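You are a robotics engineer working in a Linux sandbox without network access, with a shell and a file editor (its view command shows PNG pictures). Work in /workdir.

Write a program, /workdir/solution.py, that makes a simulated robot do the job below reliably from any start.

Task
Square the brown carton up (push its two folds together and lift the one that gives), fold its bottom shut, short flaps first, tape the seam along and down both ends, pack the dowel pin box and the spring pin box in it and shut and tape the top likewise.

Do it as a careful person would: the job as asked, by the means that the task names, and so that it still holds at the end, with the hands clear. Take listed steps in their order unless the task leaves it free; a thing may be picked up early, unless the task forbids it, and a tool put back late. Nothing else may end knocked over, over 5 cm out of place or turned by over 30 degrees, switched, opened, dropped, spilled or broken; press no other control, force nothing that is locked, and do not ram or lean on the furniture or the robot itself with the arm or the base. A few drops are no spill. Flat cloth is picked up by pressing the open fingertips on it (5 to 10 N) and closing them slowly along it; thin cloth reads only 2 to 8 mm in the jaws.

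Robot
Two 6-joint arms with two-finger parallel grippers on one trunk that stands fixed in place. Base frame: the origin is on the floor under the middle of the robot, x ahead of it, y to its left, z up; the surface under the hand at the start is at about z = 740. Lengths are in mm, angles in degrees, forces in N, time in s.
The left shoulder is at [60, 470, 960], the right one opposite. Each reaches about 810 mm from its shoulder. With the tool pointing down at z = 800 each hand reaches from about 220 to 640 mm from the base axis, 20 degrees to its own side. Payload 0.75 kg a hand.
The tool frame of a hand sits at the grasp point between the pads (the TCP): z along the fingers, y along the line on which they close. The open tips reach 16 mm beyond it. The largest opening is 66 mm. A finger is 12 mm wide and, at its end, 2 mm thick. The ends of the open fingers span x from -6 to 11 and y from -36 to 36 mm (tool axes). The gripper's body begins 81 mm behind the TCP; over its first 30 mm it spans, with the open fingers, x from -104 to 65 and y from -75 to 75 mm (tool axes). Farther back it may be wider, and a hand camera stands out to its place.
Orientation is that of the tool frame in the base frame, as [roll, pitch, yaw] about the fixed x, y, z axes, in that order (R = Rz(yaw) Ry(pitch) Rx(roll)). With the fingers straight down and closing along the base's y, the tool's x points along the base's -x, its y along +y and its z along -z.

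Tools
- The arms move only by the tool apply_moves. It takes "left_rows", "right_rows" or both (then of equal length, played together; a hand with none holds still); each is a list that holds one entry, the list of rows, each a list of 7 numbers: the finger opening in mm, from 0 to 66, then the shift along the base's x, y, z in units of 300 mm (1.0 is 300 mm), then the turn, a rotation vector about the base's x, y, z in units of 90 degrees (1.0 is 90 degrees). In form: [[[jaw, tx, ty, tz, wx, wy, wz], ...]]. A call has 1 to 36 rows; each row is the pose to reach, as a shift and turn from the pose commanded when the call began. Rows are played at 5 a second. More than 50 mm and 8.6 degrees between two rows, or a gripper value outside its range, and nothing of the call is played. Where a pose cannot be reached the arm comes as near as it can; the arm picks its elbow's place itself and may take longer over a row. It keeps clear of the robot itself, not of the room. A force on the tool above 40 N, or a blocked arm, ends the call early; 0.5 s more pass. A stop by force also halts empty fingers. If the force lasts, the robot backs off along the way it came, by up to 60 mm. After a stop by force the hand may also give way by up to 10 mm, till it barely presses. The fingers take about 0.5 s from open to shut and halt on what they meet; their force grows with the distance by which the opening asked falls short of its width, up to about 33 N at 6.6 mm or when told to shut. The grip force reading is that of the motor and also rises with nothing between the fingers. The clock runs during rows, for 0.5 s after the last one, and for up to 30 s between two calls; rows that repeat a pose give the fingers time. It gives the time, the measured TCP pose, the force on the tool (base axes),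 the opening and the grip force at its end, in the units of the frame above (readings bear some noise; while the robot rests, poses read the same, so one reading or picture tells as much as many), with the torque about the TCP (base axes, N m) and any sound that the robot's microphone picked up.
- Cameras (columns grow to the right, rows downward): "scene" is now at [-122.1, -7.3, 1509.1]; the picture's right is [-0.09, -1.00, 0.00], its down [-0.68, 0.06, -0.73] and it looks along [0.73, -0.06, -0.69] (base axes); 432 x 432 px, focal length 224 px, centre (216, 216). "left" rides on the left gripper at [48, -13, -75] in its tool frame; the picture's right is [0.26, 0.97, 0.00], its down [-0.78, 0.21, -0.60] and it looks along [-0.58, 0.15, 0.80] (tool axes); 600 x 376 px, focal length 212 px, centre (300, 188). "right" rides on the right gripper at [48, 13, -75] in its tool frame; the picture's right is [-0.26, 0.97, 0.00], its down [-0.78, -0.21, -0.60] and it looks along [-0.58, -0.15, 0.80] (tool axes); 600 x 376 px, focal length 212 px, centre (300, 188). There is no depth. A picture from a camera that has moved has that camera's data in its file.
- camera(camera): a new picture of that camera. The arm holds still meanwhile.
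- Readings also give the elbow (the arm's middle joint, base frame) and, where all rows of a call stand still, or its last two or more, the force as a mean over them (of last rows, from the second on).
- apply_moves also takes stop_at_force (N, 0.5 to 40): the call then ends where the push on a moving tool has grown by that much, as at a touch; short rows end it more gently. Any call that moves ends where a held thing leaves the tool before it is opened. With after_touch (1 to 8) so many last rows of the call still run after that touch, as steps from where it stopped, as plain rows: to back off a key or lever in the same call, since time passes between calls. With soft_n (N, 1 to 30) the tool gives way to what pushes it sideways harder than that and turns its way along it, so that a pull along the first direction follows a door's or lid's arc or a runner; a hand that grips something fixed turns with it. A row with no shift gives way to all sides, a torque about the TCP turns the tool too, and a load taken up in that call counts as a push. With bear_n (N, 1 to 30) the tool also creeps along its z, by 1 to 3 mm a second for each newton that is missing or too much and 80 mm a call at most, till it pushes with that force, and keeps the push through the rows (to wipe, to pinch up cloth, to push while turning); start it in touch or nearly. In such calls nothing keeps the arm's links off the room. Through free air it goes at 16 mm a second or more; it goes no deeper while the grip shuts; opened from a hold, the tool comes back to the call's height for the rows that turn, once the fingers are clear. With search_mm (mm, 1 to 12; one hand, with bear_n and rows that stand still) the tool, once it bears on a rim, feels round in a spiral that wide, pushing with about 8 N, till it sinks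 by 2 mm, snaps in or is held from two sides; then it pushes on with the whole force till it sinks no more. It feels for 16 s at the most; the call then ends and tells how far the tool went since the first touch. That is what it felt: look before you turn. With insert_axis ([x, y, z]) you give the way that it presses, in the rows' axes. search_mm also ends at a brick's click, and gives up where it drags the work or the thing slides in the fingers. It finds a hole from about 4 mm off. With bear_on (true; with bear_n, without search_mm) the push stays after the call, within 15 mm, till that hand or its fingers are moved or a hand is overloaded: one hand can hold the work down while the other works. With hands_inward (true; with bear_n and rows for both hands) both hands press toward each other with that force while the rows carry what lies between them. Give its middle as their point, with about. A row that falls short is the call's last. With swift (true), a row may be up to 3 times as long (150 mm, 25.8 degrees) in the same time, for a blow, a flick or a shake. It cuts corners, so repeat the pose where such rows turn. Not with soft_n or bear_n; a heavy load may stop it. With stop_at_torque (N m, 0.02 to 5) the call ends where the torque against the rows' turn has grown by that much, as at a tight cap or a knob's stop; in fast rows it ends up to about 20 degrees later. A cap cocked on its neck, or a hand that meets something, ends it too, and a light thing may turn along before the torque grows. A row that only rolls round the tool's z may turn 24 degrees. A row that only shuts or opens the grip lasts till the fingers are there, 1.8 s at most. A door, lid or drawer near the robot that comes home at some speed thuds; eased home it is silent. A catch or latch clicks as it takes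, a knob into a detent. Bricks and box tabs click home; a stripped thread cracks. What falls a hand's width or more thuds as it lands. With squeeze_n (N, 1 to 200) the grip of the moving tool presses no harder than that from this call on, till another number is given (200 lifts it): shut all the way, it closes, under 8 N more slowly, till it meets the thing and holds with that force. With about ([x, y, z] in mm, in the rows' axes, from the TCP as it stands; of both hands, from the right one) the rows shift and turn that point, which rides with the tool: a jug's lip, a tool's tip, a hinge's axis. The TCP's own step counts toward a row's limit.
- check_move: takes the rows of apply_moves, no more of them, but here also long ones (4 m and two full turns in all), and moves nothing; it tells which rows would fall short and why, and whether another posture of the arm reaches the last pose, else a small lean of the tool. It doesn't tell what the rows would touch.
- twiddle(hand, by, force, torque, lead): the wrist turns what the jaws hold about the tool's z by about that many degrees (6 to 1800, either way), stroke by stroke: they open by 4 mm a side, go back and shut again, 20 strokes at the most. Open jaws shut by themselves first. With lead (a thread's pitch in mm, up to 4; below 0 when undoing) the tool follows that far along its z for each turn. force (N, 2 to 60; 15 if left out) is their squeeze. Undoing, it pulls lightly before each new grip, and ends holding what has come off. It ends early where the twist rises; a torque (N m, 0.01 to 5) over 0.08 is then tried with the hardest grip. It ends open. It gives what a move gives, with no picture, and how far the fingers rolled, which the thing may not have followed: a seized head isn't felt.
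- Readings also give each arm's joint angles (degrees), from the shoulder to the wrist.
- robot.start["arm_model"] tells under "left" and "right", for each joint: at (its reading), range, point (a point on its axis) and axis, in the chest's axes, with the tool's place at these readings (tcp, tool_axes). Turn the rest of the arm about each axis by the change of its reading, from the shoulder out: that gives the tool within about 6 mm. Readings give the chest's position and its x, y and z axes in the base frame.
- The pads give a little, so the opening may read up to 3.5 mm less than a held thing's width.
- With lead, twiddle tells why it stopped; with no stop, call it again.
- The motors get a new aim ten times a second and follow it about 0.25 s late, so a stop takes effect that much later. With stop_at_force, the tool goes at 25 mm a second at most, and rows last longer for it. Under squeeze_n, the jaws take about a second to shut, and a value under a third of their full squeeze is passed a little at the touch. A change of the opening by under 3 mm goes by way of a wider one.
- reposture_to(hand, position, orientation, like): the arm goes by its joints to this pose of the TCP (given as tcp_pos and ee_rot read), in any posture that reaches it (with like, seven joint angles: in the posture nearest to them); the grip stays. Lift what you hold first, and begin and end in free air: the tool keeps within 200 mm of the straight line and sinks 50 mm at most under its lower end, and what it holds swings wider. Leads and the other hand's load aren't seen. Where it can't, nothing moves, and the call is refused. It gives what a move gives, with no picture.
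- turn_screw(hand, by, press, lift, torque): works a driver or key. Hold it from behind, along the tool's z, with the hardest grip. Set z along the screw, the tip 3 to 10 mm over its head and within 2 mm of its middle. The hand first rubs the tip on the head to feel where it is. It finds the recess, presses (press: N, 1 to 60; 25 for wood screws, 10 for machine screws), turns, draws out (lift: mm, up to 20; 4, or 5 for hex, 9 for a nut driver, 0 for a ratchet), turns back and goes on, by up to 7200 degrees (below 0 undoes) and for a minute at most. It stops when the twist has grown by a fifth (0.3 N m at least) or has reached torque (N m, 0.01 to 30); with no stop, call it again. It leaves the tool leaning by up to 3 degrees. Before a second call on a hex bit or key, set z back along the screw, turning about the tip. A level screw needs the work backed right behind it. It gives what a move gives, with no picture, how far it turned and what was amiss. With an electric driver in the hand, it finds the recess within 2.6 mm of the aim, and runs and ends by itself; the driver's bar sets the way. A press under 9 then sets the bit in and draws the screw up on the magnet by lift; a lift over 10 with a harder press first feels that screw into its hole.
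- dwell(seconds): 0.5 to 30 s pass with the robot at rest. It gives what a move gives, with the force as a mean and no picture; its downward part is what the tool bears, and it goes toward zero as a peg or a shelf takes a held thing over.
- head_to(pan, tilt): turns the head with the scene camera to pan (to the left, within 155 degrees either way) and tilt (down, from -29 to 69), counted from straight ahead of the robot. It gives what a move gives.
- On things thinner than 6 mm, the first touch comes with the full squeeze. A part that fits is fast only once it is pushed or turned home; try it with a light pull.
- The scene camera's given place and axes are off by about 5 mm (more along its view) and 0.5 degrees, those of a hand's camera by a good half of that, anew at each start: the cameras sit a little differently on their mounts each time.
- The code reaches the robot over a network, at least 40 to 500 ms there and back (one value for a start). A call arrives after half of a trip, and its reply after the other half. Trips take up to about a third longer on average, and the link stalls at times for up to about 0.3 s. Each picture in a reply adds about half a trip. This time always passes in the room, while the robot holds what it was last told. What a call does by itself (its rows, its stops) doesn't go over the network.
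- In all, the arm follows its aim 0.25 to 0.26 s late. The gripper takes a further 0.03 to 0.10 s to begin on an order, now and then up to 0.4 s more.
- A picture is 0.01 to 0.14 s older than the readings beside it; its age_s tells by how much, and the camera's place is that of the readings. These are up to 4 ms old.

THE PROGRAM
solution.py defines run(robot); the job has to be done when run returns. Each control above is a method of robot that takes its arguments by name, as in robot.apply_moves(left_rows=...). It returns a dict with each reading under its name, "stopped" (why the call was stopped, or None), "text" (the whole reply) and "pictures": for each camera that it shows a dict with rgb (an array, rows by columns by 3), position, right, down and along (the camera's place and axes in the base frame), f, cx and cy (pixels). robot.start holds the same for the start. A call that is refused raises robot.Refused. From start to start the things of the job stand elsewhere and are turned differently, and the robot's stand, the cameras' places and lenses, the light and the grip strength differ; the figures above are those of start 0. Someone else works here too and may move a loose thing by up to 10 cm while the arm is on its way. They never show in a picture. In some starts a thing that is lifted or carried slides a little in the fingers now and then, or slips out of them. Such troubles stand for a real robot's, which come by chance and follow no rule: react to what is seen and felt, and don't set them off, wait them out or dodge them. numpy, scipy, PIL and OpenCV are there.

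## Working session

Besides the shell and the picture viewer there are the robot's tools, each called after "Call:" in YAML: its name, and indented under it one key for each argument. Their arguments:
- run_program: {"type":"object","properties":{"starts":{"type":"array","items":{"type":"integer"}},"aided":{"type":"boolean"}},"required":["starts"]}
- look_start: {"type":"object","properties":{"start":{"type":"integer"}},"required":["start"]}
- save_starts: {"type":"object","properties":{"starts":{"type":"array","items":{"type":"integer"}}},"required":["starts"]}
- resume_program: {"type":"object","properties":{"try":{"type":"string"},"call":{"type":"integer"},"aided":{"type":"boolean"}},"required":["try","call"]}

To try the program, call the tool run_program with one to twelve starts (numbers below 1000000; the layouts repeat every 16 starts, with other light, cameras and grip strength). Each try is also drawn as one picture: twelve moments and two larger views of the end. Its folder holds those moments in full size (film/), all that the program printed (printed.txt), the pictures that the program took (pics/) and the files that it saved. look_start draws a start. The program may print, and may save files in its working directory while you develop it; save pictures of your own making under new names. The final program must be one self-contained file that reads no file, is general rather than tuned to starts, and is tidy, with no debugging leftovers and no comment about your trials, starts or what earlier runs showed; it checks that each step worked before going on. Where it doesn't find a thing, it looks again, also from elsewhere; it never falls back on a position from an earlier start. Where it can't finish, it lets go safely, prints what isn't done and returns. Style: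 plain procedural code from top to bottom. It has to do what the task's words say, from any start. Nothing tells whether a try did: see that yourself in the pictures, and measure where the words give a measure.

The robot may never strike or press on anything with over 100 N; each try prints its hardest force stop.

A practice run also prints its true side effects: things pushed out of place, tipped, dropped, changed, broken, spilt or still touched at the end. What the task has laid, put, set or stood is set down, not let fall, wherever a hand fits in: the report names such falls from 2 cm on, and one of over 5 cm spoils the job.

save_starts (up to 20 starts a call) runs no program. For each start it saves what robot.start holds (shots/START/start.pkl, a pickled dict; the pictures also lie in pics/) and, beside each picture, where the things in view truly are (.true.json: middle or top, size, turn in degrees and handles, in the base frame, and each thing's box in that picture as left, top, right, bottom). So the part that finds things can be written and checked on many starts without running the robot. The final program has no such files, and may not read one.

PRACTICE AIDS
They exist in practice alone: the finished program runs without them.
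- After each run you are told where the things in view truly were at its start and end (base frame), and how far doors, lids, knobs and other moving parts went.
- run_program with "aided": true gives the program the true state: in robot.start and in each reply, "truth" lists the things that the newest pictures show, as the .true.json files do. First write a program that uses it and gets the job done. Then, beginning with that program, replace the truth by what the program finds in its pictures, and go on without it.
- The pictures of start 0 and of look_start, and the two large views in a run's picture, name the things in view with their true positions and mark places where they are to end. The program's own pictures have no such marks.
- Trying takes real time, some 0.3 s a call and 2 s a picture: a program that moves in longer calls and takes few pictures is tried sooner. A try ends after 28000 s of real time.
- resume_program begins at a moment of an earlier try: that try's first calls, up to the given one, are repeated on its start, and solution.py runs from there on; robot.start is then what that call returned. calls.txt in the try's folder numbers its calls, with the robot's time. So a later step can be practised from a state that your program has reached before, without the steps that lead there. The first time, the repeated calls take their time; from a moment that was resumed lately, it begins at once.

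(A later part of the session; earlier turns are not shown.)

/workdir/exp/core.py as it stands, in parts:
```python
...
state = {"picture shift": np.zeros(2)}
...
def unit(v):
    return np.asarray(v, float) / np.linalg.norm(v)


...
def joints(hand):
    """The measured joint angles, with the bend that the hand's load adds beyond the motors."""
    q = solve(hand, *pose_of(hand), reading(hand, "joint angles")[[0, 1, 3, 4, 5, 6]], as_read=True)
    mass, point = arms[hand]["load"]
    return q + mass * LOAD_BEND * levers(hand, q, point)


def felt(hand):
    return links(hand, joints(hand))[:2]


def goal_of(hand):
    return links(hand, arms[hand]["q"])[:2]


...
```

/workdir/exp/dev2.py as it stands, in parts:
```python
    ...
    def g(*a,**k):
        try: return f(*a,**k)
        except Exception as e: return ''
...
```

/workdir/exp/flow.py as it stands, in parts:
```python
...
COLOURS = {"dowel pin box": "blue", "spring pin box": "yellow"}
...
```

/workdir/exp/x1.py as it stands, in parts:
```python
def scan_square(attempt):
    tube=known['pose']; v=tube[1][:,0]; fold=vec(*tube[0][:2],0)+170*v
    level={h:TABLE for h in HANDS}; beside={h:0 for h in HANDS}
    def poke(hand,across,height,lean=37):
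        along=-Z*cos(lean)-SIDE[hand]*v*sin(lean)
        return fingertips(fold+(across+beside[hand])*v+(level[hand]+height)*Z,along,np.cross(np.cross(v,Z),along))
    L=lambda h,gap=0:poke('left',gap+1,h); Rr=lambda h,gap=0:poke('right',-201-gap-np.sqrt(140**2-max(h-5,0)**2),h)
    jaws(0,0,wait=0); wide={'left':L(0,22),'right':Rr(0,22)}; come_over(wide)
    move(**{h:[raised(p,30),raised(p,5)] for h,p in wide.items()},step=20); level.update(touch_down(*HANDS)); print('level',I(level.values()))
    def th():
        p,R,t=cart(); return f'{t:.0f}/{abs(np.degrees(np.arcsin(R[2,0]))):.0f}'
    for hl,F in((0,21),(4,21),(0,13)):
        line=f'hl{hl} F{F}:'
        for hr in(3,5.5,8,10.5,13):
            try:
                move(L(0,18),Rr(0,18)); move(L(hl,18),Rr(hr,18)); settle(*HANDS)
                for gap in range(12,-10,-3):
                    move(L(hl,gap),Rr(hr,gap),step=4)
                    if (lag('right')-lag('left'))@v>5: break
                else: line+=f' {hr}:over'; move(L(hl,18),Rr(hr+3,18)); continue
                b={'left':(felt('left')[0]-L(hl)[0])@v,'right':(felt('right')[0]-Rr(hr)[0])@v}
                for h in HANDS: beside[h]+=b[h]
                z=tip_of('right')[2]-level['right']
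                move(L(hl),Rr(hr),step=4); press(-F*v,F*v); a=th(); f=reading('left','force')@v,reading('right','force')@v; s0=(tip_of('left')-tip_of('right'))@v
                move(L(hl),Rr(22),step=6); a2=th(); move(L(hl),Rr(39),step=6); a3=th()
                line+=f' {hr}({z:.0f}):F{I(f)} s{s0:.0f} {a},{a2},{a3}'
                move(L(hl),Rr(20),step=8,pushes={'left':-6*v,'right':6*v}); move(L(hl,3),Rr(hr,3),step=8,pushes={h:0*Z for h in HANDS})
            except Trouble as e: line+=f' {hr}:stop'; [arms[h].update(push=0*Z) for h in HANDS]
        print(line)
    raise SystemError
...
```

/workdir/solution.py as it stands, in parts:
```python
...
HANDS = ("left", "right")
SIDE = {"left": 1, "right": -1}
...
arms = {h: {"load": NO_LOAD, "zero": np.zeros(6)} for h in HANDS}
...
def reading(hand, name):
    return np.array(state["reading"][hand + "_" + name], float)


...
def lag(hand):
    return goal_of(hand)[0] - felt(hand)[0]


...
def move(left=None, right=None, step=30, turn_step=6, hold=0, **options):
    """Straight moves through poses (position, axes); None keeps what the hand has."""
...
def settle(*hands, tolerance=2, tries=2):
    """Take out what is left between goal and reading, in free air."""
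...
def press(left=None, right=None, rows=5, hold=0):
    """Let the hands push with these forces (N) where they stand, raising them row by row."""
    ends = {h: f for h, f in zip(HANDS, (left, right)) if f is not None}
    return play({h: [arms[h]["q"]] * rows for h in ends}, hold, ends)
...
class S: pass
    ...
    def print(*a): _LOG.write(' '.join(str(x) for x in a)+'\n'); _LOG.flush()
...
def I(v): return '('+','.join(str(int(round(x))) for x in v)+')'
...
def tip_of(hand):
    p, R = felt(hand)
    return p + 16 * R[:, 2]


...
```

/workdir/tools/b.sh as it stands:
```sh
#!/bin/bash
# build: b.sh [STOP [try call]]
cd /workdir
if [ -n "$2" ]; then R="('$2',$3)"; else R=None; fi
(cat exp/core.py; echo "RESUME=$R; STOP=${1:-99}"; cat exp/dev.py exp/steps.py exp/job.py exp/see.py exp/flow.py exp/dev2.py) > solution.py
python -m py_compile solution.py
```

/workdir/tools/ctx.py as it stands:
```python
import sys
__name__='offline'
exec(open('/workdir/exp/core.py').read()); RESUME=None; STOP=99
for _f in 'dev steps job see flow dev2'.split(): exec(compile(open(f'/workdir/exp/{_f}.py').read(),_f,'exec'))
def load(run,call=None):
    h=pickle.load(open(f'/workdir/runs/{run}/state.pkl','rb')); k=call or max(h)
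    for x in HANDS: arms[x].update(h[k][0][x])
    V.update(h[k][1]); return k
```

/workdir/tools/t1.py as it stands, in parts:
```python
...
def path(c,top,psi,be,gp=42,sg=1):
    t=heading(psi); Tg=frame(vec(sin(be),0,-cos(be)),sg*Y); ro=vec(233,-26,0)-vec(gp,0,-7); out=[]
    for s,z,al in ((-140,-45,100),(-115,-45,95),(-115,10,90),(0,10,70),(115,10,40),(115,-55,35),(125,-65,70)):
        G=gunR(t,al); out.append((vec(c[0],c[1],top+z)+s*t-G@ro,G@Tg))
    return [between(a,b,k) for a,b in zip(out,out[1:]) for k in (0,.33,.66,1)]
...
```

```bash
cd /workdir && grep -h "^hl\|level\|zeros\|EXC" runs/092*/log.txt | cut -c1-330
```

```text
   zeros [ 0.5  0.5  0.3 -2.9  0.5  0.7] [-1.   0.4 -0.1  1.2  0.2 -4.6] [-1.2 -1.1] 11.3
level (735,736)
hl0 F21: 3(2):F(13,-17) s353 2/0,2/4,2/7 5.5(6):F(13,-14) s354 2/0,9/0,16/0 8(8):F(0,-2) s362 2/0,2/0,2/0 10.5(12):F(2,-1) s388 2/0,2/0,2/0 13(15):F(1,-1) s404 2/0,2/0,2/0
hl4 F21: 3:over 5.5:over 8:over 10.5:over 13:over
hl0 F13: 3:over 5.5:over 8:over 10.5:over 13:over
EXC run:if not persist(name, step): | persist:step(attempt) | scan_square:raise SystemError SystemError
   zeros [ 0.8  0.4 -0.  -1.2 -2.4  0.5] [ 1.6  0.7 -0.5 -3.5 -0.5  0.1] [-0.5 -1.1] 9.9
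level (736,737)
hl0 F21: 3(4):F(17,-15) s348 2/0,2/3,2/6 5.5(5):F(14,-13) s348 2/0,8/0,16/0 8(10):F(15,-14) s349 2/0,9/0,16/0 10.5(11):F(1,0) s326 2/0,2/0,2/1 13:over
hl4 F21: 3(4):F(1,-1) s325 2/0,2/0,2/0 5.5(5):F(4,-1) s314 2/0,2/0,2/0 8:over 10.5:over 13:over
hl0 F13: 3:stop 5.5:over 8(10):F(8,-8) s323 2/0,2/0,2/0 10.5:over 13:stop
EXC run:if not persist(name, step): | persist:step(attempt) | scan_square:raise SystemError SystemError
```

```bash
cd /workdir && python - <<'E'
s=open('exp/x1.py').read()
a=s.index("    for hl,F in"); b=s.index("    raise SystemError")
s=s[:a]+'''    for hl,F in((0,14),(0,14)):
        line=f'hl{hl} F{F}:'
        for hr in(5,7,9,11,13):
            try:
                beside.update({h:0 for h in HANDS})
                move(L(0,20),Rr(0,20)); move(L(hl,20),Rr(hr,20)); settle(*HANDS,tolerance=1.2)
                for gap in (6,2,-2,-6):
                    move(L(hl,gap),Rr(hr,gap),step=4)
                    give=(lag('right')-lag('left'))@v
                    if give>8: break
                else: line+=f' {hr}:over'; move(L(hl,20),Rr(hr+3,20)); continue
                for h in HANDS: beside[h]=SIDE[h]*(gap+(give-10)/2)
                z=tip_of('right')[2]-level['right']
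                move(L(hl),Rr(hr),step=4); press(-F*v,F*v); f=reading('left','force')@v,reading('right','force')@v; s0=(tip_of('left')-tip_of('right'))@v
                move(L(hl),Rr(22),step=6); move(L(hl),Rr(39),step=6); a3=th()
                line+=f' {hr}({z:.0f}):F{I(f)} s{s0:.0f} {a3}'
                move(L(hl),Rr(20),step=8,pushes={'left':-2*v,'right':2*v}); move(L(hl,5),Rr(hr,5),step=8,pushes={h:0*Z for h in HANDS})
            except Trouble as e: line+=f' {hr}:stop'; [arms[h].update(push=0*Z) for h in HANDS]
        print(line)
'''+s[b:]
open('exp/x1.py','w').write(s)
E
tools/b.sh && cat exp/x1.py >> solution.py; grep -v "~" runs/091_start216/log.txt | awk '/== 11/,0' | cut -c1-130 | head -32
```

```text
== 11 packing the first box @532
   box dow (594,88,774) e(0,6,-1)
   box spr (586,-162,774) e(1,4,2)
   plan spr right (545,-190) 47
   box dow (595,88,774) e(1,6,0)
   box spr (542,-194,774) e(1,3,-1)
   plan spr right (542,-194) 58
   closer (1,-2,-6) 2 (2924,3312) False
[561] shut: R (542,-195,781) d(-1,-3,6) F(6,4,9) o44.8
   [564] STOP stopped in row 21 (right hand): the held thing left the tool; the commanded pose is now th
Trouble while packing the first box: stopped in row 21 (right hand): the held thing left the tool; the commanded pose is now the m
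    at pack_box:1953 stow_box:1239 swing:309 sweep:305 play:384 call 564
   fit (328,-26,95,91,-16,-61,-15,-20) 0.02 | e(-6,3,1) z792 th87 bt=-65 ft=-16 lt=-18 rt=-17
   box dow (593,88,774) e(-1,6,-1)
   box spr None true(341,-85,774)
   plan spr right (542,-194) 55
   closer (0,0,0) 0 (143,3317) True
[604] shut: R (538,-190,780) d(-4,0,5) F(-2,-2,3)
Trouble while packing the first box: the fingers did not get the box
    at pack_box:1950 call 604
   fit (334,-25,95,92,-18,-65,-14,-13) 0.02 | e(-1,3,0) z792 th87 bt=-65 ft=-16 lt=-18 rt=-17
   box dow (592,88,774) e(-2,6,0)
   box spr None true(341,-85,774)
   plan spr right (542,-194) 51
   closer (0,0,0) 0 (143,3315) True
[645] shut: R (539,-191,777) d(-3,-1,2) F(-7,-4,2)
Trouble while packing the first box: the fingers did not get the box
    at pack_box:1950 call 645
   fit (333,-25,94,92,-19,-64,-15,-14) 0.02 | e(-1,3,-1) z792 th87 bt=-65 ft=-16 lt=-18 rt=-17
   box dow (594,88,774) e(0,6,0)
   box spr None true(341,-85,774)
   plan spr right (542,-194) 52
```

Call:
run_program:
  starts: [218,225]
  aided: true

```text
start 218: the program ran to its end; ended at 235 s after 189 calls; force stops 0; side effects: none; picture: runs/093_start218/film.png
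truly, at the start (base frame, mm): brown carton middle [385.0, 67.0, 742.0], turned -79.0 degrees; dowel pin box middle [638.0, 197.0, 757.0], turned 149.0 degrees; brown carton inside top [341.0, 59.0, 813.0], turned -79.0 degrees; spring pin box middle [631.0, 62.0, 757.0], turned -71.0 degrees; brown carton back bottom flap middle [327.0, -87.0, 751.0], turned to 0.0 degrees (shut 90.0, open 0.0); brown carton back wall middle [411.0, -70.0, 751.0], turned to 178.0 degrees (shut 90.0, open 0.0); red tape gun middle [430.0, 336.0, 769.0], turned 0.0 degrees; brown carton front bottom flap middle [300.0, 51.0, 742.0], turned to 0.0 degrees (shut 90.0, open 0.0); brown carton back top flap middle [496.0, -54.0, 751.0], turned to 0.0 degrees (shut 90.0, open 0.0); brown carton left bottom flap middle [298.0, 81.0, 748.0], turned to 0.0 degrees (shut 90.0, open 0.0); brown carton left wall middle [379.0, 97.0, 748.0], turned to 2.0 degrees (shut 90.0, open 0.0); brown carton front top flap middle [470.0, 83.0, 742.0], turned to 0.0 degrees (shut 90.0, open 0.0); brown carton left top flap middle [460.0, 112.0, 748.0], turned to 0.0 degrees (shut 90.0, open 0.0)
truly, at the end (base frame, mm): brown carton middle [350.0, -53.0, 742.0], turned -88.0 degrees; dowel pin box middle [638.0, 197.0, 757.0], turned 149.0 degrees; brown carton inside top [305.0, -54.0, 813.0], turned -88.0 degrees; spring pin box middle [631.0, 62.0, 757.0], turned -71.0 degrees; brown carton left wall middle [349.0, -23.0, 751.0], turned to 4.1 degrees (shut 90.0, open 0.0); brown carton right wall middle [355.0, -223.0, 747.0], turned to 4.1 degrees (shut 90.0, open 0.0); brown carton left bottom flap middle [267.0, -25.0, 751.0], turned to 0.0 degrees (shut 90.0, open 0.0); brown carton back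 wall middle [354.0, -192.0, 756.0], turned to 175.9 degrees (shut 90.0, open 0.0); brown carton right bottom flap middle [272.0, -225.0, 747.0], turned to 0.1 degrees (shut 90.0, open 0.0); brown carton left top flap middle [432.0, -20.0, 751.0], turned to 0.0 degrees (shut 90.0, open 0.0); brown carton front bottom flap middle [264.0, -55.0, 742.0], turned to 0.1 degrees (shut 90.0, open 0.0); brown carton back bottom flap middle [268.0, -195.0, 756.0], turned to 0.0 degrees (shut 90.0, open 0.0); brown carton back top flap middle [440.0, -190.0, 756.0], turned to 0.0 degrees (shut 90.0, open 0.0); brown carton front top flap middle [436.0, -50.0, 742.0], turned to 0.0 degrees (shut 90.0, open 0.0); red tape gun middle [430.0, 336.0, 769.0], turned 0.0 degrees; kitting board middle [592.0, -492.0, 756.0], turned -90.0 degrees
truly, parts that move: brown carton back bottom flap turns from 90 (shut) to 0 (open) degrees: 0 at the start, 0 to 0 on the way, 0 at the end; brown carton back wall turns from 90 (shut) to 0 (open) degrees: 178 at the start, 163.1 to 178 on the way, 175.9 at the end; brown carton front bottom flap turns from 90 (shut) to 0 (open) degrees: 0 at the start, 0 to 0.1 on the way, 0.1 at the end; brown carton back top flap turns from 90 (shut) to 0 (open) degrees: 0 at the start, 0 to 0 on the way, 0 at the end; brown carton left bottom flap turns from 90 (shut) to 0 (open) degrees: 0 at the start, 0 to 0 on the way, 0 at the end; brown carton left wall turns from 90 (shut) to 0 (open) degrees: 2 at the start, 2 to 16.9 on the way, 4.1 at the end; brown carton front top flap turns from 90 (shut) to 0 (open) degrees: 0 at the start, 0 to 0 on the way, 0 at the end; brown carton left top flap turns from 90 (shut) to 0 (open) degrees: 0 at the start, 0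 to 0 on the way, 0 at the end

start 225: the program ran to its end; ended at 197 s after 148 calls; force stops 0; side effects: tape gun is still touched; picture: runs/093_start225/film.png
truly, at the start (base frame, mm): dowel pin box middle [626.0, -119.0, 757.0], turned 172.0 degrees; brown carton inside top [332.0, -40.0, 813.0], turned -90.0 degrees; spring pin box middle [625.0, -216.0, 757.0], turned -158.0 degrees; red tape gun middle [415.0, 139.0, 769.0], turned 2.0 degrees; brown carton left wall middle [376.0, -10.0, 748.0], turned to 2.0 degrees (shut 90.0, open 0.0); brown carton left bottom flap middle [294.0, -10.0, 748.0], turned to 0.0 degrees (shut 90.0, open 0.0); brown carton left top flap middle [459.0, -10.0, 748.0], turned to 0.0 degrees (shut 90.0, open 0.0); brown carton front bottom flap middle [290.0, -40.0, 742.0], turned to 0.0 degrees (shut 90.0, open 0.0); brown carton front top flap middle [463.0, -40.0, 742.0], turned to 0.0 degrees (shut 90.0, open 0.0); brown carton back wall middle [376.0, -180.0, 751.0], turned to 178.0 degrees (shut 90.0, open 0.0); brown carton back top flap middle [463.0, -180.0, 751.0], turned to 0.0 degrees (shut 90.0, open 0.0); brown carton back bottom flap middle [290.0, -180.0, 751.0], turned to 0.0 degrees (shut 90.0, open 0.0)
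truly, at the end (base frame, mm): brown carton middle [342.0, -114.0, 742.0], turned -90.0 degrees; dowel pin box middle [626.0, -119.0, 757.0], turned 172.0 degrees; brown carton inside top [297.0, -115.0, 813.0], turned -90.0 degrees; spring pin box middle [625.0, -216.0, 757.0], turned -158.0 degrees; red tape gun middle [328.0, 124.0, 801.0], turned 13.0 degrees
truly, parts that move: brown carton left wall turns from 90 (shut) to 0 (open) degrees: 2 at the start, 2 to 2 on the way, 2 at the end; brown carton left bottom flap turns from 90 (shut) to 0 (open) degrees: 0 at the start, 0 to 0 on the way, 0 at the end; brown carton left top flap turns from 90 (shut) to 0 (open) degrees: 0 at the start, 0 to 0 on the way, 0 at the end; brown carton front bottom flap turns from 90 (shut) to 0 (open) degrees: 0 at the start, 0 to 0.1 on the way, 0.1 at the end; brown carton front top flap turns from 90 (shut) to 0 (open) degrees: 0 at the start, 0 to 0 on the way, 0 at the end; brown carton back wall turns from 90 (shut) to 0 (open) degrees: 178 at the start, 178 to 178 on the way, 178 at the end; brown carton back top flap turns from 90 (shut) to 0 (open) degrees: 0 at the start, 0 to 0 on the way, 0 at the end; brown carton back bottom flap turns from 90 (shut) to 0 (open) degrees: 0 at the start, 0 to 0 on the way, 0 at the end
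```

```bash
cd /workdir && grep -h "^hl\|level\|zeros" runs/093*/log.txt | cut -c1-330
```

```text
   zeros [ 0.4  0.6  0.3 -2.6  0.5  0.2] [-1.   0.4 -0.1  1.3  0.3 -4.9] [-1.3 -1. ] 11.6
level (735,736)
hl0 F14: 5(4):F(23,-20) s354 2/6 7(7):F(15,-18) s354 16/0 9(8):F(16,-17) s354 15/0 11(11):F(16,-17) s354 16/0 13:over
hl0 F14: 5(5):F(27,-20) s353 17/0 7(7):F(29,-20) s353 16/0 9(10):F(26,-18) s353 17/0 11(11):F(11,-19) s353 16/0 13(13):F(32,-23) s353 16/0
   zeros [-0.6  0.5  0.3 -1.2 -0.1 -1.6] [-2.2  0.2  0.5  4.  -0.9 -2.2] [ 2.  -0.7] 25.4
```

```bash
cd /workdir && grep -h "closer\|shut:\|gun:\|lifted" runs/091_start{218,230}/log.txt | cut -c1-100 | head -30; tail -22 runs/093_start225/log.txt | cut -c1-140; grep -h "\] \(12\|5\|-2\):" runs/091_start{218,230}/log.txt | cut -c1-80
```

```text
   closer (2,2,-3) 0 (5387,5734) False
[332] gun: L (381,318,765) d(3,-2,3) F(1,-1,3) o21.8
   lifted 21.7 27.2 (138,37,141)(-1,-3,2)
   closer (9,-4,-5) 0 (1822,2098) False
[559] shut: L (496,164,781) d(1,-5,6) F(4,-3,8) o44.9
   closer (0,0,0) 0 (1575,3533) True
[660] shut: L (502,158,779) d(2,-6,4) F(-7,6,6) o44.6
   closer (1,-2,-6) 0 (2115,2403) False
[732] shut: L (501,156,780) d(0,-6,5) F(4,-3,8) o44.8
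   closer (3,3,-2) 0 (5800,6116) False
[1029] gun: L (372,324,765) d(2,-1,3) F(0,1,5) o22.0
   lifted 21.9 26.7 (141,38,140)(-2,-3,2)
   closer (2,2,-1) 2 (5504,5672) False
[229] gun: L (373,235,763) d(0,13,1) F(1,-2,5) o21.6
   lifted 21.6 33.2 (137,30,130)(-3,-2,-1)
   closer (-2,6,0) 1 (3541,3775) False
[433] shut: R (534,-199,778) d(-1,-5,4) F(-2,0,6) o44.4
   closer (7,-5,-4) 1 (2529,2669) False
[473] shut: L (502,138,778) d(-4,8,3) F(-7,5,4) o44.7
   closer (2,3,-1) 1 (5041,5225) False
[590] gun: L (373,235,763) d(0,13,1) F(-3,1,6) o22.0
   lifted 22.0 32.6 (135,29,132)(-1,-2,2)
   closer (1,2,-3) 1 (5922,6317) False
[77] gun: L (367,120,767) d(-3,-6,5) F(1,-2,8) o21.8
   [79] STOP stopped in row 8 (left hand): the held thing left the tool; the commanded pose is now the 
Trouble while clearing the work place: stopped in row 8 (left hand): the held thing left the tool; the commanded pose is now the measured on
    at clear_gun_away:1840 use_gun:1774 take_gun:1002 move:276 play:384 call 79
     (front wall only) {'name': 'brown carton', 'centre': [342.0, -114.0, 742.0], 'size': [200.0, 101.0, 4.0], 'yaw': -90.0, 'tilt': 0, 'foo
   fit (340,-178,90,2,0,0,0,0) 0.00 | e(-2,-64,0) z814 th90 
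Trouble while clearing the work place: the tape gun was not found
    at clear_gun_away:1840 call 96
     (front wall only) {'name': 'brown carton', 'centre': [342.0, -114.0, 742.0], 'size': [200.0, 101.0, 4.0], 'yaw': -90.0, 'tilt': 0, 'foo
   fit (341,-179,90,2,0,0,0,0) 0.00 | e(-1,-65,0) z814 th90 
Trouble while clearing the work place: the tape gun was not found
    at clear_gun_away:1840 call 112
     (front wall only) {'name': 'brown carton', 'centre': [342.0, -114.0, 742.0], 'size': [200.0, 101.0, 4.0], 'yaw': -90.0, 'tilt': 0, 'foo
   fit (341,-178,90,2,0,0,0,0) 0.00 | e(-1,-64,0) z814 th90 
Trouble while clearing the work place: the tape gun was not found
    at clear_gun_away:1840 call 128
     (front wall only) {'name': 'brown carton', 'centre': [342.0, -114.0, 742.0], 'size': [200.0, 101.0, 4.0], 'yaw': -90.0, 'tilt': 0, 'foo
   fit (340,-178,90,2,0,0,0,0) 0.00 | e(-2,-64,0) z814 th90 
Trouble while clearing the work place: the tape gun was not found
    at clear_gun_away:1840 call 144
Not done: clearing the work place, scan
[568] 12: L (307,-10,806) d(-4,-8,7) F(2,-4,1) o44.9
[569] 5: L (308,-16,799) d(-4,-7,7) F(-10,19,-3) o44.9
[570] -2: L (309,-17,791) d(-3,-8,6) F(-2,4,-1) o44.9
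[741] 12: L (352,-66,806) d(1,-5,7) F(1,0,2) o44.8
[742] 5: L (351,-63,800) d(-1,-9,8) F(14,-25,-6) o44.8
[743] -2: L (351,-64,798) d(-1,-10,13) F(-1,0,8) o44.8
[442] 12: R (335,-70,802) d(0,-6,4) F(1,1,2) o44.4
[443] 5: R (336,-64,796) d(2,-7,4) F(-7,-10,1) o44.4
[444] -2: R (337,-63,789) d(2,-5,4) F(-6,-9,0) o44.4
[481] 12: L (334,5,803) d(-1,7,4) F(2,-3,0) o44.7
[482] 5: L (335,0,796) d(-1,8,4) F(-10,19,-2) o44.7
[483] -2: L (335,-3,789) d(0,6,4) F(-3,6,0) o44.7
```

```bash
cd /workdir && cat tools/zoom.py | head -20; sed -n 76,86p runs/093_start225/calls.txt | cut -c1-200; python - <<'E'
import pickle
R=pickle.load(open('/workdir/runs/093_start225/reads.pkl','rb'))
for k in range(76,88):
    r=R[k]; g=r['truth'].get('red tape gun',{})
    print(k,r.get('left_tcp_pos'),r.get('left_opening'),r.get('left_grip_force'),r.get('left_force'),g.get('centre'),g.get('tilt'),g.get('handles'))
E
```

```text
import sys,cv2,numpy as np,glob
# zoom.py run x0 y0 w h scale cols [pattern]
d=sys.argv[1] if sys.argv[1]!='-' else sorted(glob.glob('/workdir/runs/*/'))[-1]
x,y,w,h,s,c=[int(a) for a in sys.argv[2:8]]
F=sorted(glob.glob(d+'/'+(sys.argv[8] if len(sys.argv)>8 else '[0-9]*_scene.png'))); I=[]
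for f in F:
    a=cv2.resize(cv2.imread(f)[y:y+h,x:x+w],None,fx=s,fy=s,interpolation=cv2.INTER_CUBIC); cv2.putText(a,f.split('/')[-1][:-4],(2,14),0,.5,(0,255,255)); I.append(a)
I+=[I[0]*0]*(-len(I)%c)
cv2.imwrite('/workdir/view/a.png',np.vstack([np.hstack(I[i:i+c]) for i in range(0,len(I),c)]))
76 119.8 s apply_moves
77 122.0 s apply_moves
78 126.2 s apply_moves
79 128.3 s apply_moves
80 129.6 s apply_moves
81 131.2 s apply_moves
82 132.6 s apply_moves
83 133.4 s apply_moves
84 135.8 s apply_moves
85 136.1 s camera
86 137.2 s dwell
76 [366.4, 120.6, 767.0] 60.0 0.0 [0.4, -1.7, 4.3] [415.0, 139.0, 769.0] 0 [[322.0, 118.0, 769.0]]
77 [367.1, 120.4, 767.1] 21.8 21.3 [0.6, -2.1, 7.8] [415.0, 141.0, 769.0] 0 [[322.0, 123.0, 769.0]]
78 [368.2, 120.4, 896.7] 21.8 20.8 [1.6, -1.4, -12.9] [417.0, 141.0, 876.0] 31 [[337.0, 123.0, 924.0]]
79 [369.8, 119.3, 988.7] 0.1 16.0 [0.9, -3.5, 4.9] [328.0, 124.0, 801.0] 90 [[236.0, 103.0, 816.0]]
80 [368.2, 119.6, 987.0] 0.1 15.9 [6.1, -9.4, 1.8] [328.0, 124.0, 801.0] 90 [[236.0, 103.0, 816.0]]
81 [359.3, 121.3, 1031.0] 0.1 16.1 [0.4, -0.5, -6.7] [328.0, 124.0, 801.0] 90 [[236.0, 103.0, 816.0]]
82 [359.5, 121.1, 1031.8] 0.1 15.8 [0.7, -0.7, -5.8] [328.0, 124.0, 801.0] 90 [[236.0, 103.0, 816.0]]
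83 [359.5, 121.0, 1032.3] 0.1 16.4 [2.1, -1.0, -5.7] [328.0, 124.0, 801.0] 90 [[236.0, 103.0, 816.0]]
84 [479.6, 375.8, 1093.4] 0.1 15.3 [-11.1, 4.7, -6.7] [328.0, 124.0, 801.0] 90 [[236.0, 103.0, 816.0]]
85 None None None None [328.0, 124.0, 801.0] 90 [[237.0, 103.0, 816.0]]
86 [480.3, 377.5, 1093.7] 0.1 16.5 [-8.4, 3.6, -3.8] [328.0, 124.0, 801.0] 90 [[237.0, 103.0, 816.0]]
87 None None None None [328.0, 124.0, 801.0] 90 [[237.0, 103.0, 816.0]]
```

View /workdir/runs/093_start225/film.png

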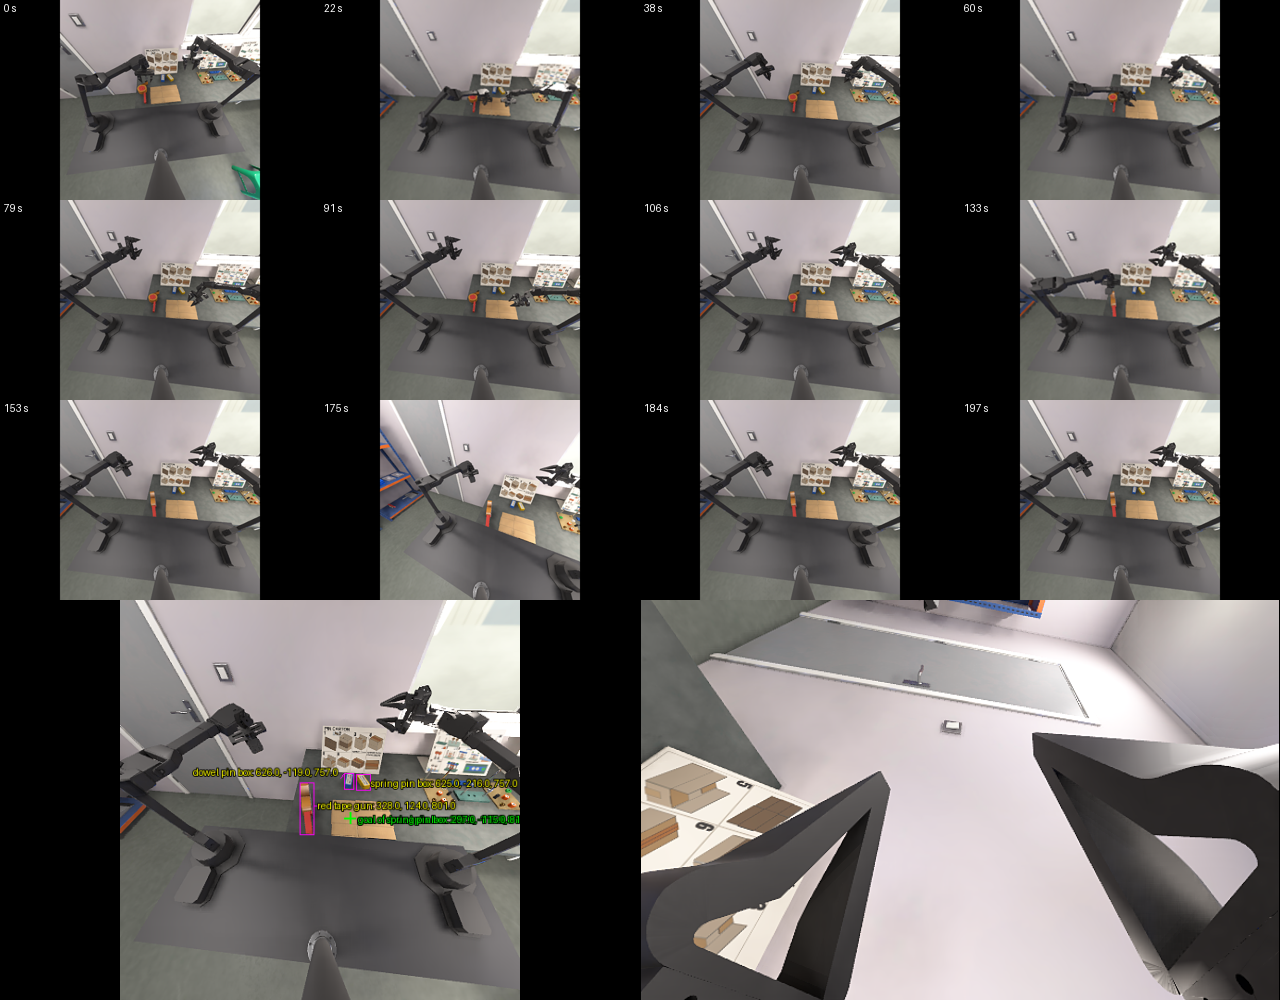

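```bash
cd /workdir && for d in runs/08[4-6]*; do echo -n "$(basename $d | cut -c10-):$(grep -h -m1 'push (' $d/log.txt | sed -E 's/.*push (\([0-9,]+\)).*/\1/') "; done; echo; cat tools/v8.py | cut -c1-260; python - <<'E'
import pickle,glob
for d in sorted(glob.glob('/workdir/runs/091*')):
    H=pickle.load(open(d+'/state.pkl','rb')); print(d[-3:],[H[max(H)][0][h]['zero'].round(1).tolist() for h in('left','right')],H[max(H)][2]['picture shift'].round(1))
E
```

```text
1:(742,735) 10:(743,737) 12:(737,745) 15:(740,740) 7:(745,740) 9:(744,740) 10:(743,737) 12:(737,745) 15:(740,740) 6:(742,743) 7:(745,741) 8:(750,740) 10:(743,737) 12:(737,745) 15:(739,740) 6:(742,743) 7:(745,741) 8:(750,740) 
exec(open('/workdir/tools/vlib.py').read())
DQ={('10','left'):[.3,1,-.4,-2.5,1.9,-.1],('10','right'):[-1.2,.6,-.5,1.6,1.8,-7.7],('214','left'):[1.3,.7,-.5,-1.2,-1.3,.4],('214','right'):[1.7,1.1,-.9,-3.7,.4,.3],('8','left'):[1.1,1.5,-1,-5.5,.8,-3.2],('8','right'):[-.9,.5,.1,1.7,-.2,.6]}
for (s,h),dq in DQ.items():
    E=[e for e in D if e['run']=='088_start'+s]; v=view_of(E[0]['pic']); g=true_guess(E[0])[0]; A=frame(vec(*g[:2],750)-v['eye'],Y); o=''
    for e in E[1:]:
        state['reading']=e['last']; P,R=pose_of(h); q=solve(h,P,R,reading(h,'joint angles')[[0,1,3,4,5,6]]); p2,R2=links(h,q+dq)[:2]
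        o+=f" {I(A.T@(p2+16*R2[:,2]-P-16*R[:,2])):12}"
    print(s,h[0],o,I(q))
216 [[1.7, 0.5, -0.3, -5.3, -0.2, -2.1], [-0.7, 0.5, 0.2, 1.6, -1.1, -0.7]] [4.4 0.2]
218 [[0.4, 0.5, 0.3, -2.8, 0.5, 0.6], [-1.0, 0.4, -0.1, 1.3, 0.2, -4.7]] [-1.2 -1. ]
225 [[-0.8, 0.4, 0.4, -0.9, -0.3, -1.6], [-2.4, 0.2, 0.6, 4.4, -0.8, -2.5]] [ 2.  -0.5]
230 [[0.7, 0.4, -0.0, -1.2, -2.4, 0.4], [1.6, 0.8, -0.5, -3.4, -0.4, -0.0]] [-0.6 -1. ]
```

```bash
cd /workdir && cat > tools/u2.py <<'E'
exec(open('/workdir/tools/ctx.py').read())
import glob
d=sorted(glob.glob(f'/workdir/runs/{sys.argv[1]}*'))[-1]; D=pickle.load(open(d+'/reads.pkl','rb')); Hs=pickle.load(open(d+'/state.pkl','rb')); h=sys.argv[4]
for k in range(int(sys.argv[2]),int(sys.argv[3])+1):
    r=D.get(k)
    if not r or 'left_tcp_pos' not in r: continue
    state['reading']=r; arms[h].update(Hs[k][0][h]); a=arms[h]
    print(k,'goal',I(goal_of(h)[0]),'lag',I(lag(h)),'dq',a['q']-joints(h),'way',a['way'],'bias',a['bias'],'q',I(a['q']))
E
python tools/u2.py 091_start230 222 229 left; python tools/u2.py 091_start216 554 561 right;  python tools/u2.py 091_start230 477 483 left
```

```text
222 goal (522,198,1205) lag (2,0,-2) dq [ 0.1  0.2 -0.  -0.4 -0.4 -0.1] way [-1.   1.  -1.   0.1  1.   1. ] bias [0. 0. 0. 0. 0. 0.] q (20,0,88,54,37,158)
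223 goal (501,356,1097) lag (1,-1,-2) dq [ 0.1  0.2 -0.   0.1 -0.1 -0.1] way [ 0.  0.  0. -1.  1. -1.] bias [0. 0. 0. 0. 0. 0.] q (20,0,88,-15,67,-129)
224 goal (370,219,1010) lag (0,-3,1) dq [ 0.1  0.1 -0.4  0.3 -0.1  0.3] way [ 1.  1.  1. -1.  1. -1.] bias [0. 0. 0. 0. 0. 0.] q (45,-1,103,-15,67,-129)
225 goal (370,219,807) lag (-1,-1,-2) dq [ 0.1  0.2  0.1 -0.4 -0.4  0.3] way [ 1.  1.  1. -1. -1.  1.] bias [0. 0. 0. 0. 0. 0.] q (45,19,121,-29,32,-110)
227 goal (370,219,807) lag (-1,0,0) dq [ 0.1 -0.1  0.1 -0.1 -0.1  0.1] way [ 1.  1.  1. -1. -1.  1.] bias [0. 0. 0. 0. 0. 0.] q (45,19,121,-29,32,-110)
228 goal (373,222,762) lag (1,-2,1) dq [ 0.2 -0.  -0.  -0.7 -0.4  0.8] way [-1.   1.   0.8 -1.  -1.   1. ] bias [0. 0. 0. 0. 0. 0.] q (45,26,121,-38,26,-99)
229 goal (373,222,762) lag (0,-1,1) dq [-0.  -0.1 -0.   0.3 -0.2 -0.6] way [-1.   1.   0.8 -1.  -1.   1. ] bias [0. 0. 0. 0. 0. 0.] q (45,26,121,-38,26,-99)
554 goal (542,-190,1000) lag (3,0,1) dq [-0.2  1.2 -2.5  0.1  0.8  0.2] way [ 1.   1.  -1.  -0.3  1.  -1. ] bias [0. 0. 0. 0. 0. 0.] q (31,47,27,-2,105,-50)
555 goal (543,-190,810) lag (2,-2,3) dq [-0.3 -0.1 -0.3  0.1  0.2 -0.1] way [ 1.   1.   1.  -0.3 -1.  -1. ] bias [0. 0. 0. 0. 0. 0.] q (31,51,56,-2,74,-50)
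556 goal (543,-190,810) lag (-3,-1,0) dq [ 0.1 -0.2  0.4  0.1  0.3 -0.2] way [-1.   1.  -1.  -0.3 -1.  -1. ] bias [-0.2  0.  -0.2  0.   0.   0. ] q (31,51,56,-2,74,-50)
557 goal (543,-190,810) lag (0,2,2) dq [ 0.2  0.2 -0.8  0.1  0.7 -0.1] way [-1.  -1.   1.  -0.3 -1.  -1. ] bias [-0.2 -0.1  0.   0.   0.   0. ] q (31,51,56,-2,74,-50)
559 goal (543,-190,810) lag (0,2,2) dq [ 0.2  0.3 -0.9  0.1  0.7 -0.1] way [-1.  -1.   1.  -0.3 -1.  -1. ] bias [-0.2 -0.1  0.   0.   0.   0. ] q (31,51,56,-2,74,-50)
560 goal (543,-192,775) lag (0,3,0) dq [ 0.3  0.4 -0.7  0.2  0.4 -0. ] way [-1.   1.   1.  -0.3 -1.  -1. ] bias [-0.2 -0.1  0.   0.   0.   0. ] q (31,54,57,-2,69,-52)
561 goal (543,-192,775) lag (-1,4,1) dq [ 0.3  0.3 -0.7  0.1  0.6  0.2] way [-1.   1.   1.  -0.3 -1.  -1. ] bias [-0.2 -0.1  0.   0.   0.   0. ] q (31,54,57,-2,69,-52)
477 goal (335,-5,912) lag (2,-2,4) dq [-0.1  0.5 -1.7  0.   0.9 -0.3] way [ 0.7  1.   1.   0.1 -1.   1. ] bias [0. 0. 0. 0. 0. 0.] q (60,49,40,-2,98,-121)
478 goal (335,-5,912) lag (0,1,2) dq [-0.1 -0.4  0.4  0.  -0.1 -0.3] way [ 0.7  1.  -1.   0.1  1.   1. ] bias [ 0.   0.3 -1.2  0.   0.6  0. ] q (60,49,40,-2,98,-121)
479 goal (335,-5,857) lag (0,1,1) dq [-0.  -0.6  1.   0.  -0.5 -0. ] way [ 0.7  1.   1.   0.2 -1.   1. ] bias [ 0.   0.3 -1.2  0.   0.6  0. ] q (60,50,48,-2,89,-120)
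480 goal (335,-2,822) lag (0,2,0) dq [-0.1 -0.7  1.3 -0.  -0.7 -0.1] way [-0.3  1.   1.  -0.2 -1.   1. ] bias [ 0.   0.3 -1.2  0.   0.6  0. ] q (60,52,52,-2,83,-120)
481 goal (335,-2,799) lag (0,2,0) dq [-0.1 -0.5  0.9 -0.1 -0.4 -0. ] way [-0.3  1.   1.  -0.3 -1.   1. ] bias [ 0.   0.3 -1.2  0.   0.6  0. ] q (60,54,53,-2,80,-120)
482 goal (335,-9,792) lag (0,0,0) dq [ 0.  -0.5  0.9 -0.  -0.7 -0. ] way [ 1.   1.  -1.  -0.1  1.   1. ] bias [ 0.   0.3 -1.2  0.   0.6  0. ] q (60,56,50,-2,81,-119)
483 goal (335,-9,785) lag (-1,3,0) dq [-0.1 -0.6  1.3  0.  -0.5 -0.2] way [ 1.   1.   0.3 -0.1 -1.   1. ] bias [ 0.   0.3 -1.2  0.   0.6  0. ] q (60,57,51,-2,80,-119)
```

```bash
cd /workdir && cat > tools/sl.py <<'E'
# sl.py RUNPREFIX: place of the held thing in the tool frame, call by call (only changes)
exec(open('/workdir/tools/ctx.py').read())
import glob
for d in sorted(glob.glob(f'/workdir/runs/{sys.argv[1]}*')):
    D=pickle.load(open(d+'/reads.pkl','rb')); Hs=pickle.load(open(d+'/state.pkl','rb')); s=os.path.basename(d); last={}; prev=None
    for k,r in D.items():
        if 'left_tcp_pos' not in r: continue
        state['reading']=r; T=r['truth']
        for h in HANDS:
            arms[h].update(Hs[k][0][h]); o=r[h+'_opening']; p,R=felt(h); x=None
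            if arms[h]['jaw']==0 and 18<o<26 and 'handles' in T.get('red tape gun',{}):
                g=T['red tape gun']; H=np.array(g['handles'][0],float); C=np.array(g['centre'],float); G=unit(R.T@(C-H)*[1,0,1]); l=R.T@(H-p); x=(l-G*(l[0]/G[0]))[2]; n='g'
                if arms[h]['load'][0]==0 and h in last: x=None
            elif arms[h]['jaw']==0 and 40<o<50:
                x=min(((R.T@(np.array(T[b]['centre'])-p)) for b in COLOURS if b in T),key=np.linalg.norm)[2]; n='b'
            if x is None: last.pop(h,None); continue
            if h not in last: s+=f' | {n}{k}:{x:.0f}'; last[h]=x
            elif abs(x-last[h])>(3 if n=='b' else 5): s+=f' {k}:{x:.0f}'; last[h]=x
    out=__import__('builtins').print; out(s[:420])
E
python tools/sl.py 091; python tools/sl.py 093_start225; python tools/sl.py 086_start1
```

```text
091_start216 | g230:-7 231:-18 234:-1 261:-7 270:2 278:-8 282:4 | g354:-8 355:-20 358:-5 388:-10 394:-4 402:-18 404:-6 | b561:17 563:22
091_start218 | g332:-8 333:-23 336:-10 371:-5 381:-22 384:-9 | b559:18 | b660:16 | b732:17 | g1029:-8 1030:-23 1033:-9 1056:-4 1061:2 1067:-5 1074:-23 1078:-10
091_start225 | g79:-8 80:-18 86:-9
091_start230 | g229:-8 230:-19 240:-14 254:-21 278:-10 | b433:16 | b473:17 | g590:-8 591:-18 601:-13 614:-20 625:-25 629:-18 639:-8
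093_start225 | g77:-6 78:-17
086_start10 | g189:-9 190:-21 193:-15 238:-22 240:-7 | b360:17 | b410:16
086_start12 | g172:-9 173:-20 176:-15 220:-21 222:-8 | b331:16 | b368:18 | g475:-7 476:-18 479:-11 521:-20 524:-7
086_start15 | g216:-7 217:-20 220:-14 263:-21 265:-7 | b389:17 | b424:18 | g534:-7 535:-21 538:-13 580:-22 584:-8
```

```bash
cd /workdir && grep -v "~" runs/091_start218/log.txt | awk '/== 12/,0' | grep -v " felt\|plan\|left the tool" | sed -E 's/stopped in row/row/; s/the force on the tool passed.*/FORCE/' | cut -c1-170 | head -70
```

```text
== 12 packing the second box @576
   box spr (389,-82,775) e(-242,-144,1)
   box spr (624,63,774) e(-7,1,2)
   box spr (501,160,774) e(-12,5,0)
   closer (0,0,0) 0 (1575,3533) True
[660] shut: L (502,158,779) d(2,-6,4) F(-7,6,6) o44.6
   news 1046.0
Trouble while packing the second box: the carton has been moved
    at pack_box:1952 call 668
   fit (531,-132,101,91,-20,-51,-17,-21) 0.10 | e(-9,4,1) z792 th87 bt=-54 ft=-18 lt=-20 rt=-19
    [0 F20 g224 th87 w(0,0,-2)] [3 F1 g222 th87 w(0,0,-2)] [6 F3 g217 th87 w(0,0,-1)] [9 F13 g213 th87 w(0,0,-4)] [11 F14 g212 th87 w(0,0,-4)] (36,0,-4)
   fit (358,-30,87,94,12,-53,-95,-16) 0.08 | e(-7,4,1) z792 th87 bt=-54 ft=-18 lt=7 rt=-96
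   box spr None true(503,152,774)
   closer (1,-2,-6) 0 (2115,2403) False
[732] shut: L (501,156,780) d(0,-6,5) F(4,-3,8) o44.8
[741] 12: L (352,-66,806) d(1,-5,7) F(1,0,2) o44.8
[742] 5: L (351,-63,800) d(-1,-9,8) F(14,-25,-6) o44.8
[743] -2: L (351,-64,798) d(-1,-10,13) F(-1,0,8) o44.8
   fit (357,-28,86,94,4,-52,-49,-18) 0.07 | e(-8,2,0) z792 th87 bt=-54 ft=-18 lt=7 rt=-96
   in (-25,-3,-11) ['(23,-14)763.0', '(-29,1)764.0']
== 13 folding the top's short flaps @749
[770] pinch: L (377,67,834) d(6,-5,10) F(-1,4,0) R (359,-128,828) d(1,0,4) F(0,0,1)
      C(370,-26,792) a(11,99,0) c(0,0,100) th87 bb=90 bt=-53 fb=90 ft=-18 lb=90 lt=159 rb=90 rt=-166
   fit (361,-21,84,93,90,-52,-82,-17) 0.05 | e(-8,4,0) z792 th87 bt=-53 ft=-18 lt=90 rt=-100
Trouble while folding the top's short flaps: a flap did not stay where it was bent
    at shut_short_flaps:1900 call 777
   fit (376,-53,128,99,90,-72,85,-19) 0.12 | e(6,-29,45) z792 th87 bt=-53 ft=-18 lt=90 rt=-100
    [0 F11 g219 th87 w(0,0,-49)] [3 F4 g218 th87 w(0,0,-51)] [6 F-3 g214 th87 w(0,0,-49)] [9 F6 g209 th87 w(0,0,-49)] [10 F8 g208 th87 w(0,0,-50)] (17,34,-4)
   fit (318,4,139,101,91,-103,1,-12) 0.12 | e(-37,-13,-85) z792 th87 bt=-86 ft=-18 lt=90 rt=-100
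    [0 F8 g206 th87 w(0,0,86)] [3 F8 g195 th87 w(0,0,87)] (37,17,-4)
   NARROW
    [0 F8 g206 th87 w(0,0,86)] [3 F8 g195 th87 w(0,0,87)] (40,15,-4)
   NARROW
    [0 F8 g206 th87 w(0,0,86)] [3 F8 g195 th87 w(0,0,87)] [6 F6 g178 th87 w(0,0,-86)] (41,9,-4)
   NARROW
    [0 F8 g206 th87 w(0,0,86)] [3 F8 g195 th87 w(0,0,87)] [6 F6 g178 th87 w(0,0,-86)] (42,5,-4)
   NARROW
    [0 F8 g206 th87 w(0,0,86)] [3 F8 g195 th87 w(0,0,87)] [6 F6 g178 th87 w(0,0,-86)] (41,-1,-4)
   NARROW
    [0 F8 g206 th87 w(0,0,86)] [3 F8 g195 th87 w(0,0,87)] [6 F6 g178 th87 w(0,0,-86)] [9 F5 g175 th87 w(0,0,-87)] (40,-7,-4)
   NARROW
    [0 F8 g206 th87 w(0,0,86)] [3 F8 g195 th87 w(0,0,87)] [6 F6 g178 th87 w(0,0,-86)] [9 F5 g175 th87 w(0,0,-87)] (38,-12,-4)
   NARROW
    [0 F8 g206 th87 w(0,0,86)] [3 F8 g195 th87 w(0,0,87)] [6 F6 g178 th87 w(0,0,-86)] [9 F5 g175 th87 w(0,0,-87)] (38,-12,-4)
   NARROW
    [0 F8 g206 th87 w(0,0,86)] [3 F8 g195 th87 w(0,0,87)] [6 F6 g178 th87 w(0,0,-86)] [9 F5 g175 th87 w(0,0,-87)] [12 F5 g174 th87 w(0,0,-88)] (38,-12,-4)
   NARROW
   fit (318,-4,88,91,90,-75,-17,-8) 0.15 | e(-53,44,-88) z792 th87 bt=-86 ft=-14 lt=90 rt=-100
[854] pinch: L (330,88,833) d(0,-8,8) F(-5,7,1) o13.7 R (322,-99,833) d(0,6,8) F(-1,-2,1)
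      C(385,-4,792) a(95,-31,0) c(0,0,100) th87 bb=90 bt=-170 fb=90 ft=10 lb=90 lt=90 rb=90 rt=-100
   fit (354,47,77,86,75,-102,87,6) 0.13 | e(-32,41,-87) z792 th87 bt=-102 ft=2 lt=90 rt=-100
== 14 folding the top's long flaps @861
    [0 F17 g221 th87 w(0,0,89)] [3 F1 g221 th87 w(0,0,90)] [6 F7 g222 th87 w(1,1,-90)] [8 F6 g222 th87 w(2,2,-90)] (49,-32,-1)
   fit (327,-30,91,93,82,-73,88,-2) 0.16 | e(-53,37,89) z792 th87 bt=-99 ft=2 lt=90 rt=-100
   fit (273,19,110,107,89,49,89,-3) 0.12 | e(-72,6,67) z792 th87 bt=-99 ft=49 lt=90 rt=-99
Trouble while folding the top's long flaps: a flap did not stay where it was bent
    at shut_long_flaps:1904 call 905
   fit (271,16,109,104,91,39,87,-3) 0.13 | e(-74,2,67) z792 th87 bt=-99 ft=49 lt=90 rt=-99
    [0 F17 g225 th87 w(3,11,-66)] [3 F2 g226 th87 w(-4,12,-65)] [6 F4 g227 th87 w(-1,13,-65)] [8 F4 g228 th87 w(0,12,-65)] (66,-10,18)
   fit (350,-36,91,106,92,49,88,12) 0.12 | e(-50,22,70) z793 th87 bt=-99 ft=49 lt=90 rt=-100
   fit (333,-14,97,110,88,47,85,14) 0.14 | e(-51,9,59) z792 th87 bt=-99 ft=52 lt=90 rt=-100
== 15 taping the top @956
   NARROW
   NARROW
    [0 F13 g209 th87 w(0,0,-60)] [3 F8 g201 th87 w(0,0,-62)] [6 F1 g190 th87 w(0,0,-64)] (47,-23,-4)
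   NARROW
    [0 F13 g209 th87 w(0,0,-60)] [3 F8 g201 th87 w(0,0,-62)] [6 F1 g190 th87 w(0,0,-64)] (44,-30,-4)
   NARROW
    [0 F13 g209 th87 w(0,0,-60)] [3 F8 g201 th87 w(0,0,-62)] [6 F1 g190 th87 w(0,0,-64)] [9 F8 g187 th87 w(0,0,-62)] (42,-35,-4)
   NARROW
```

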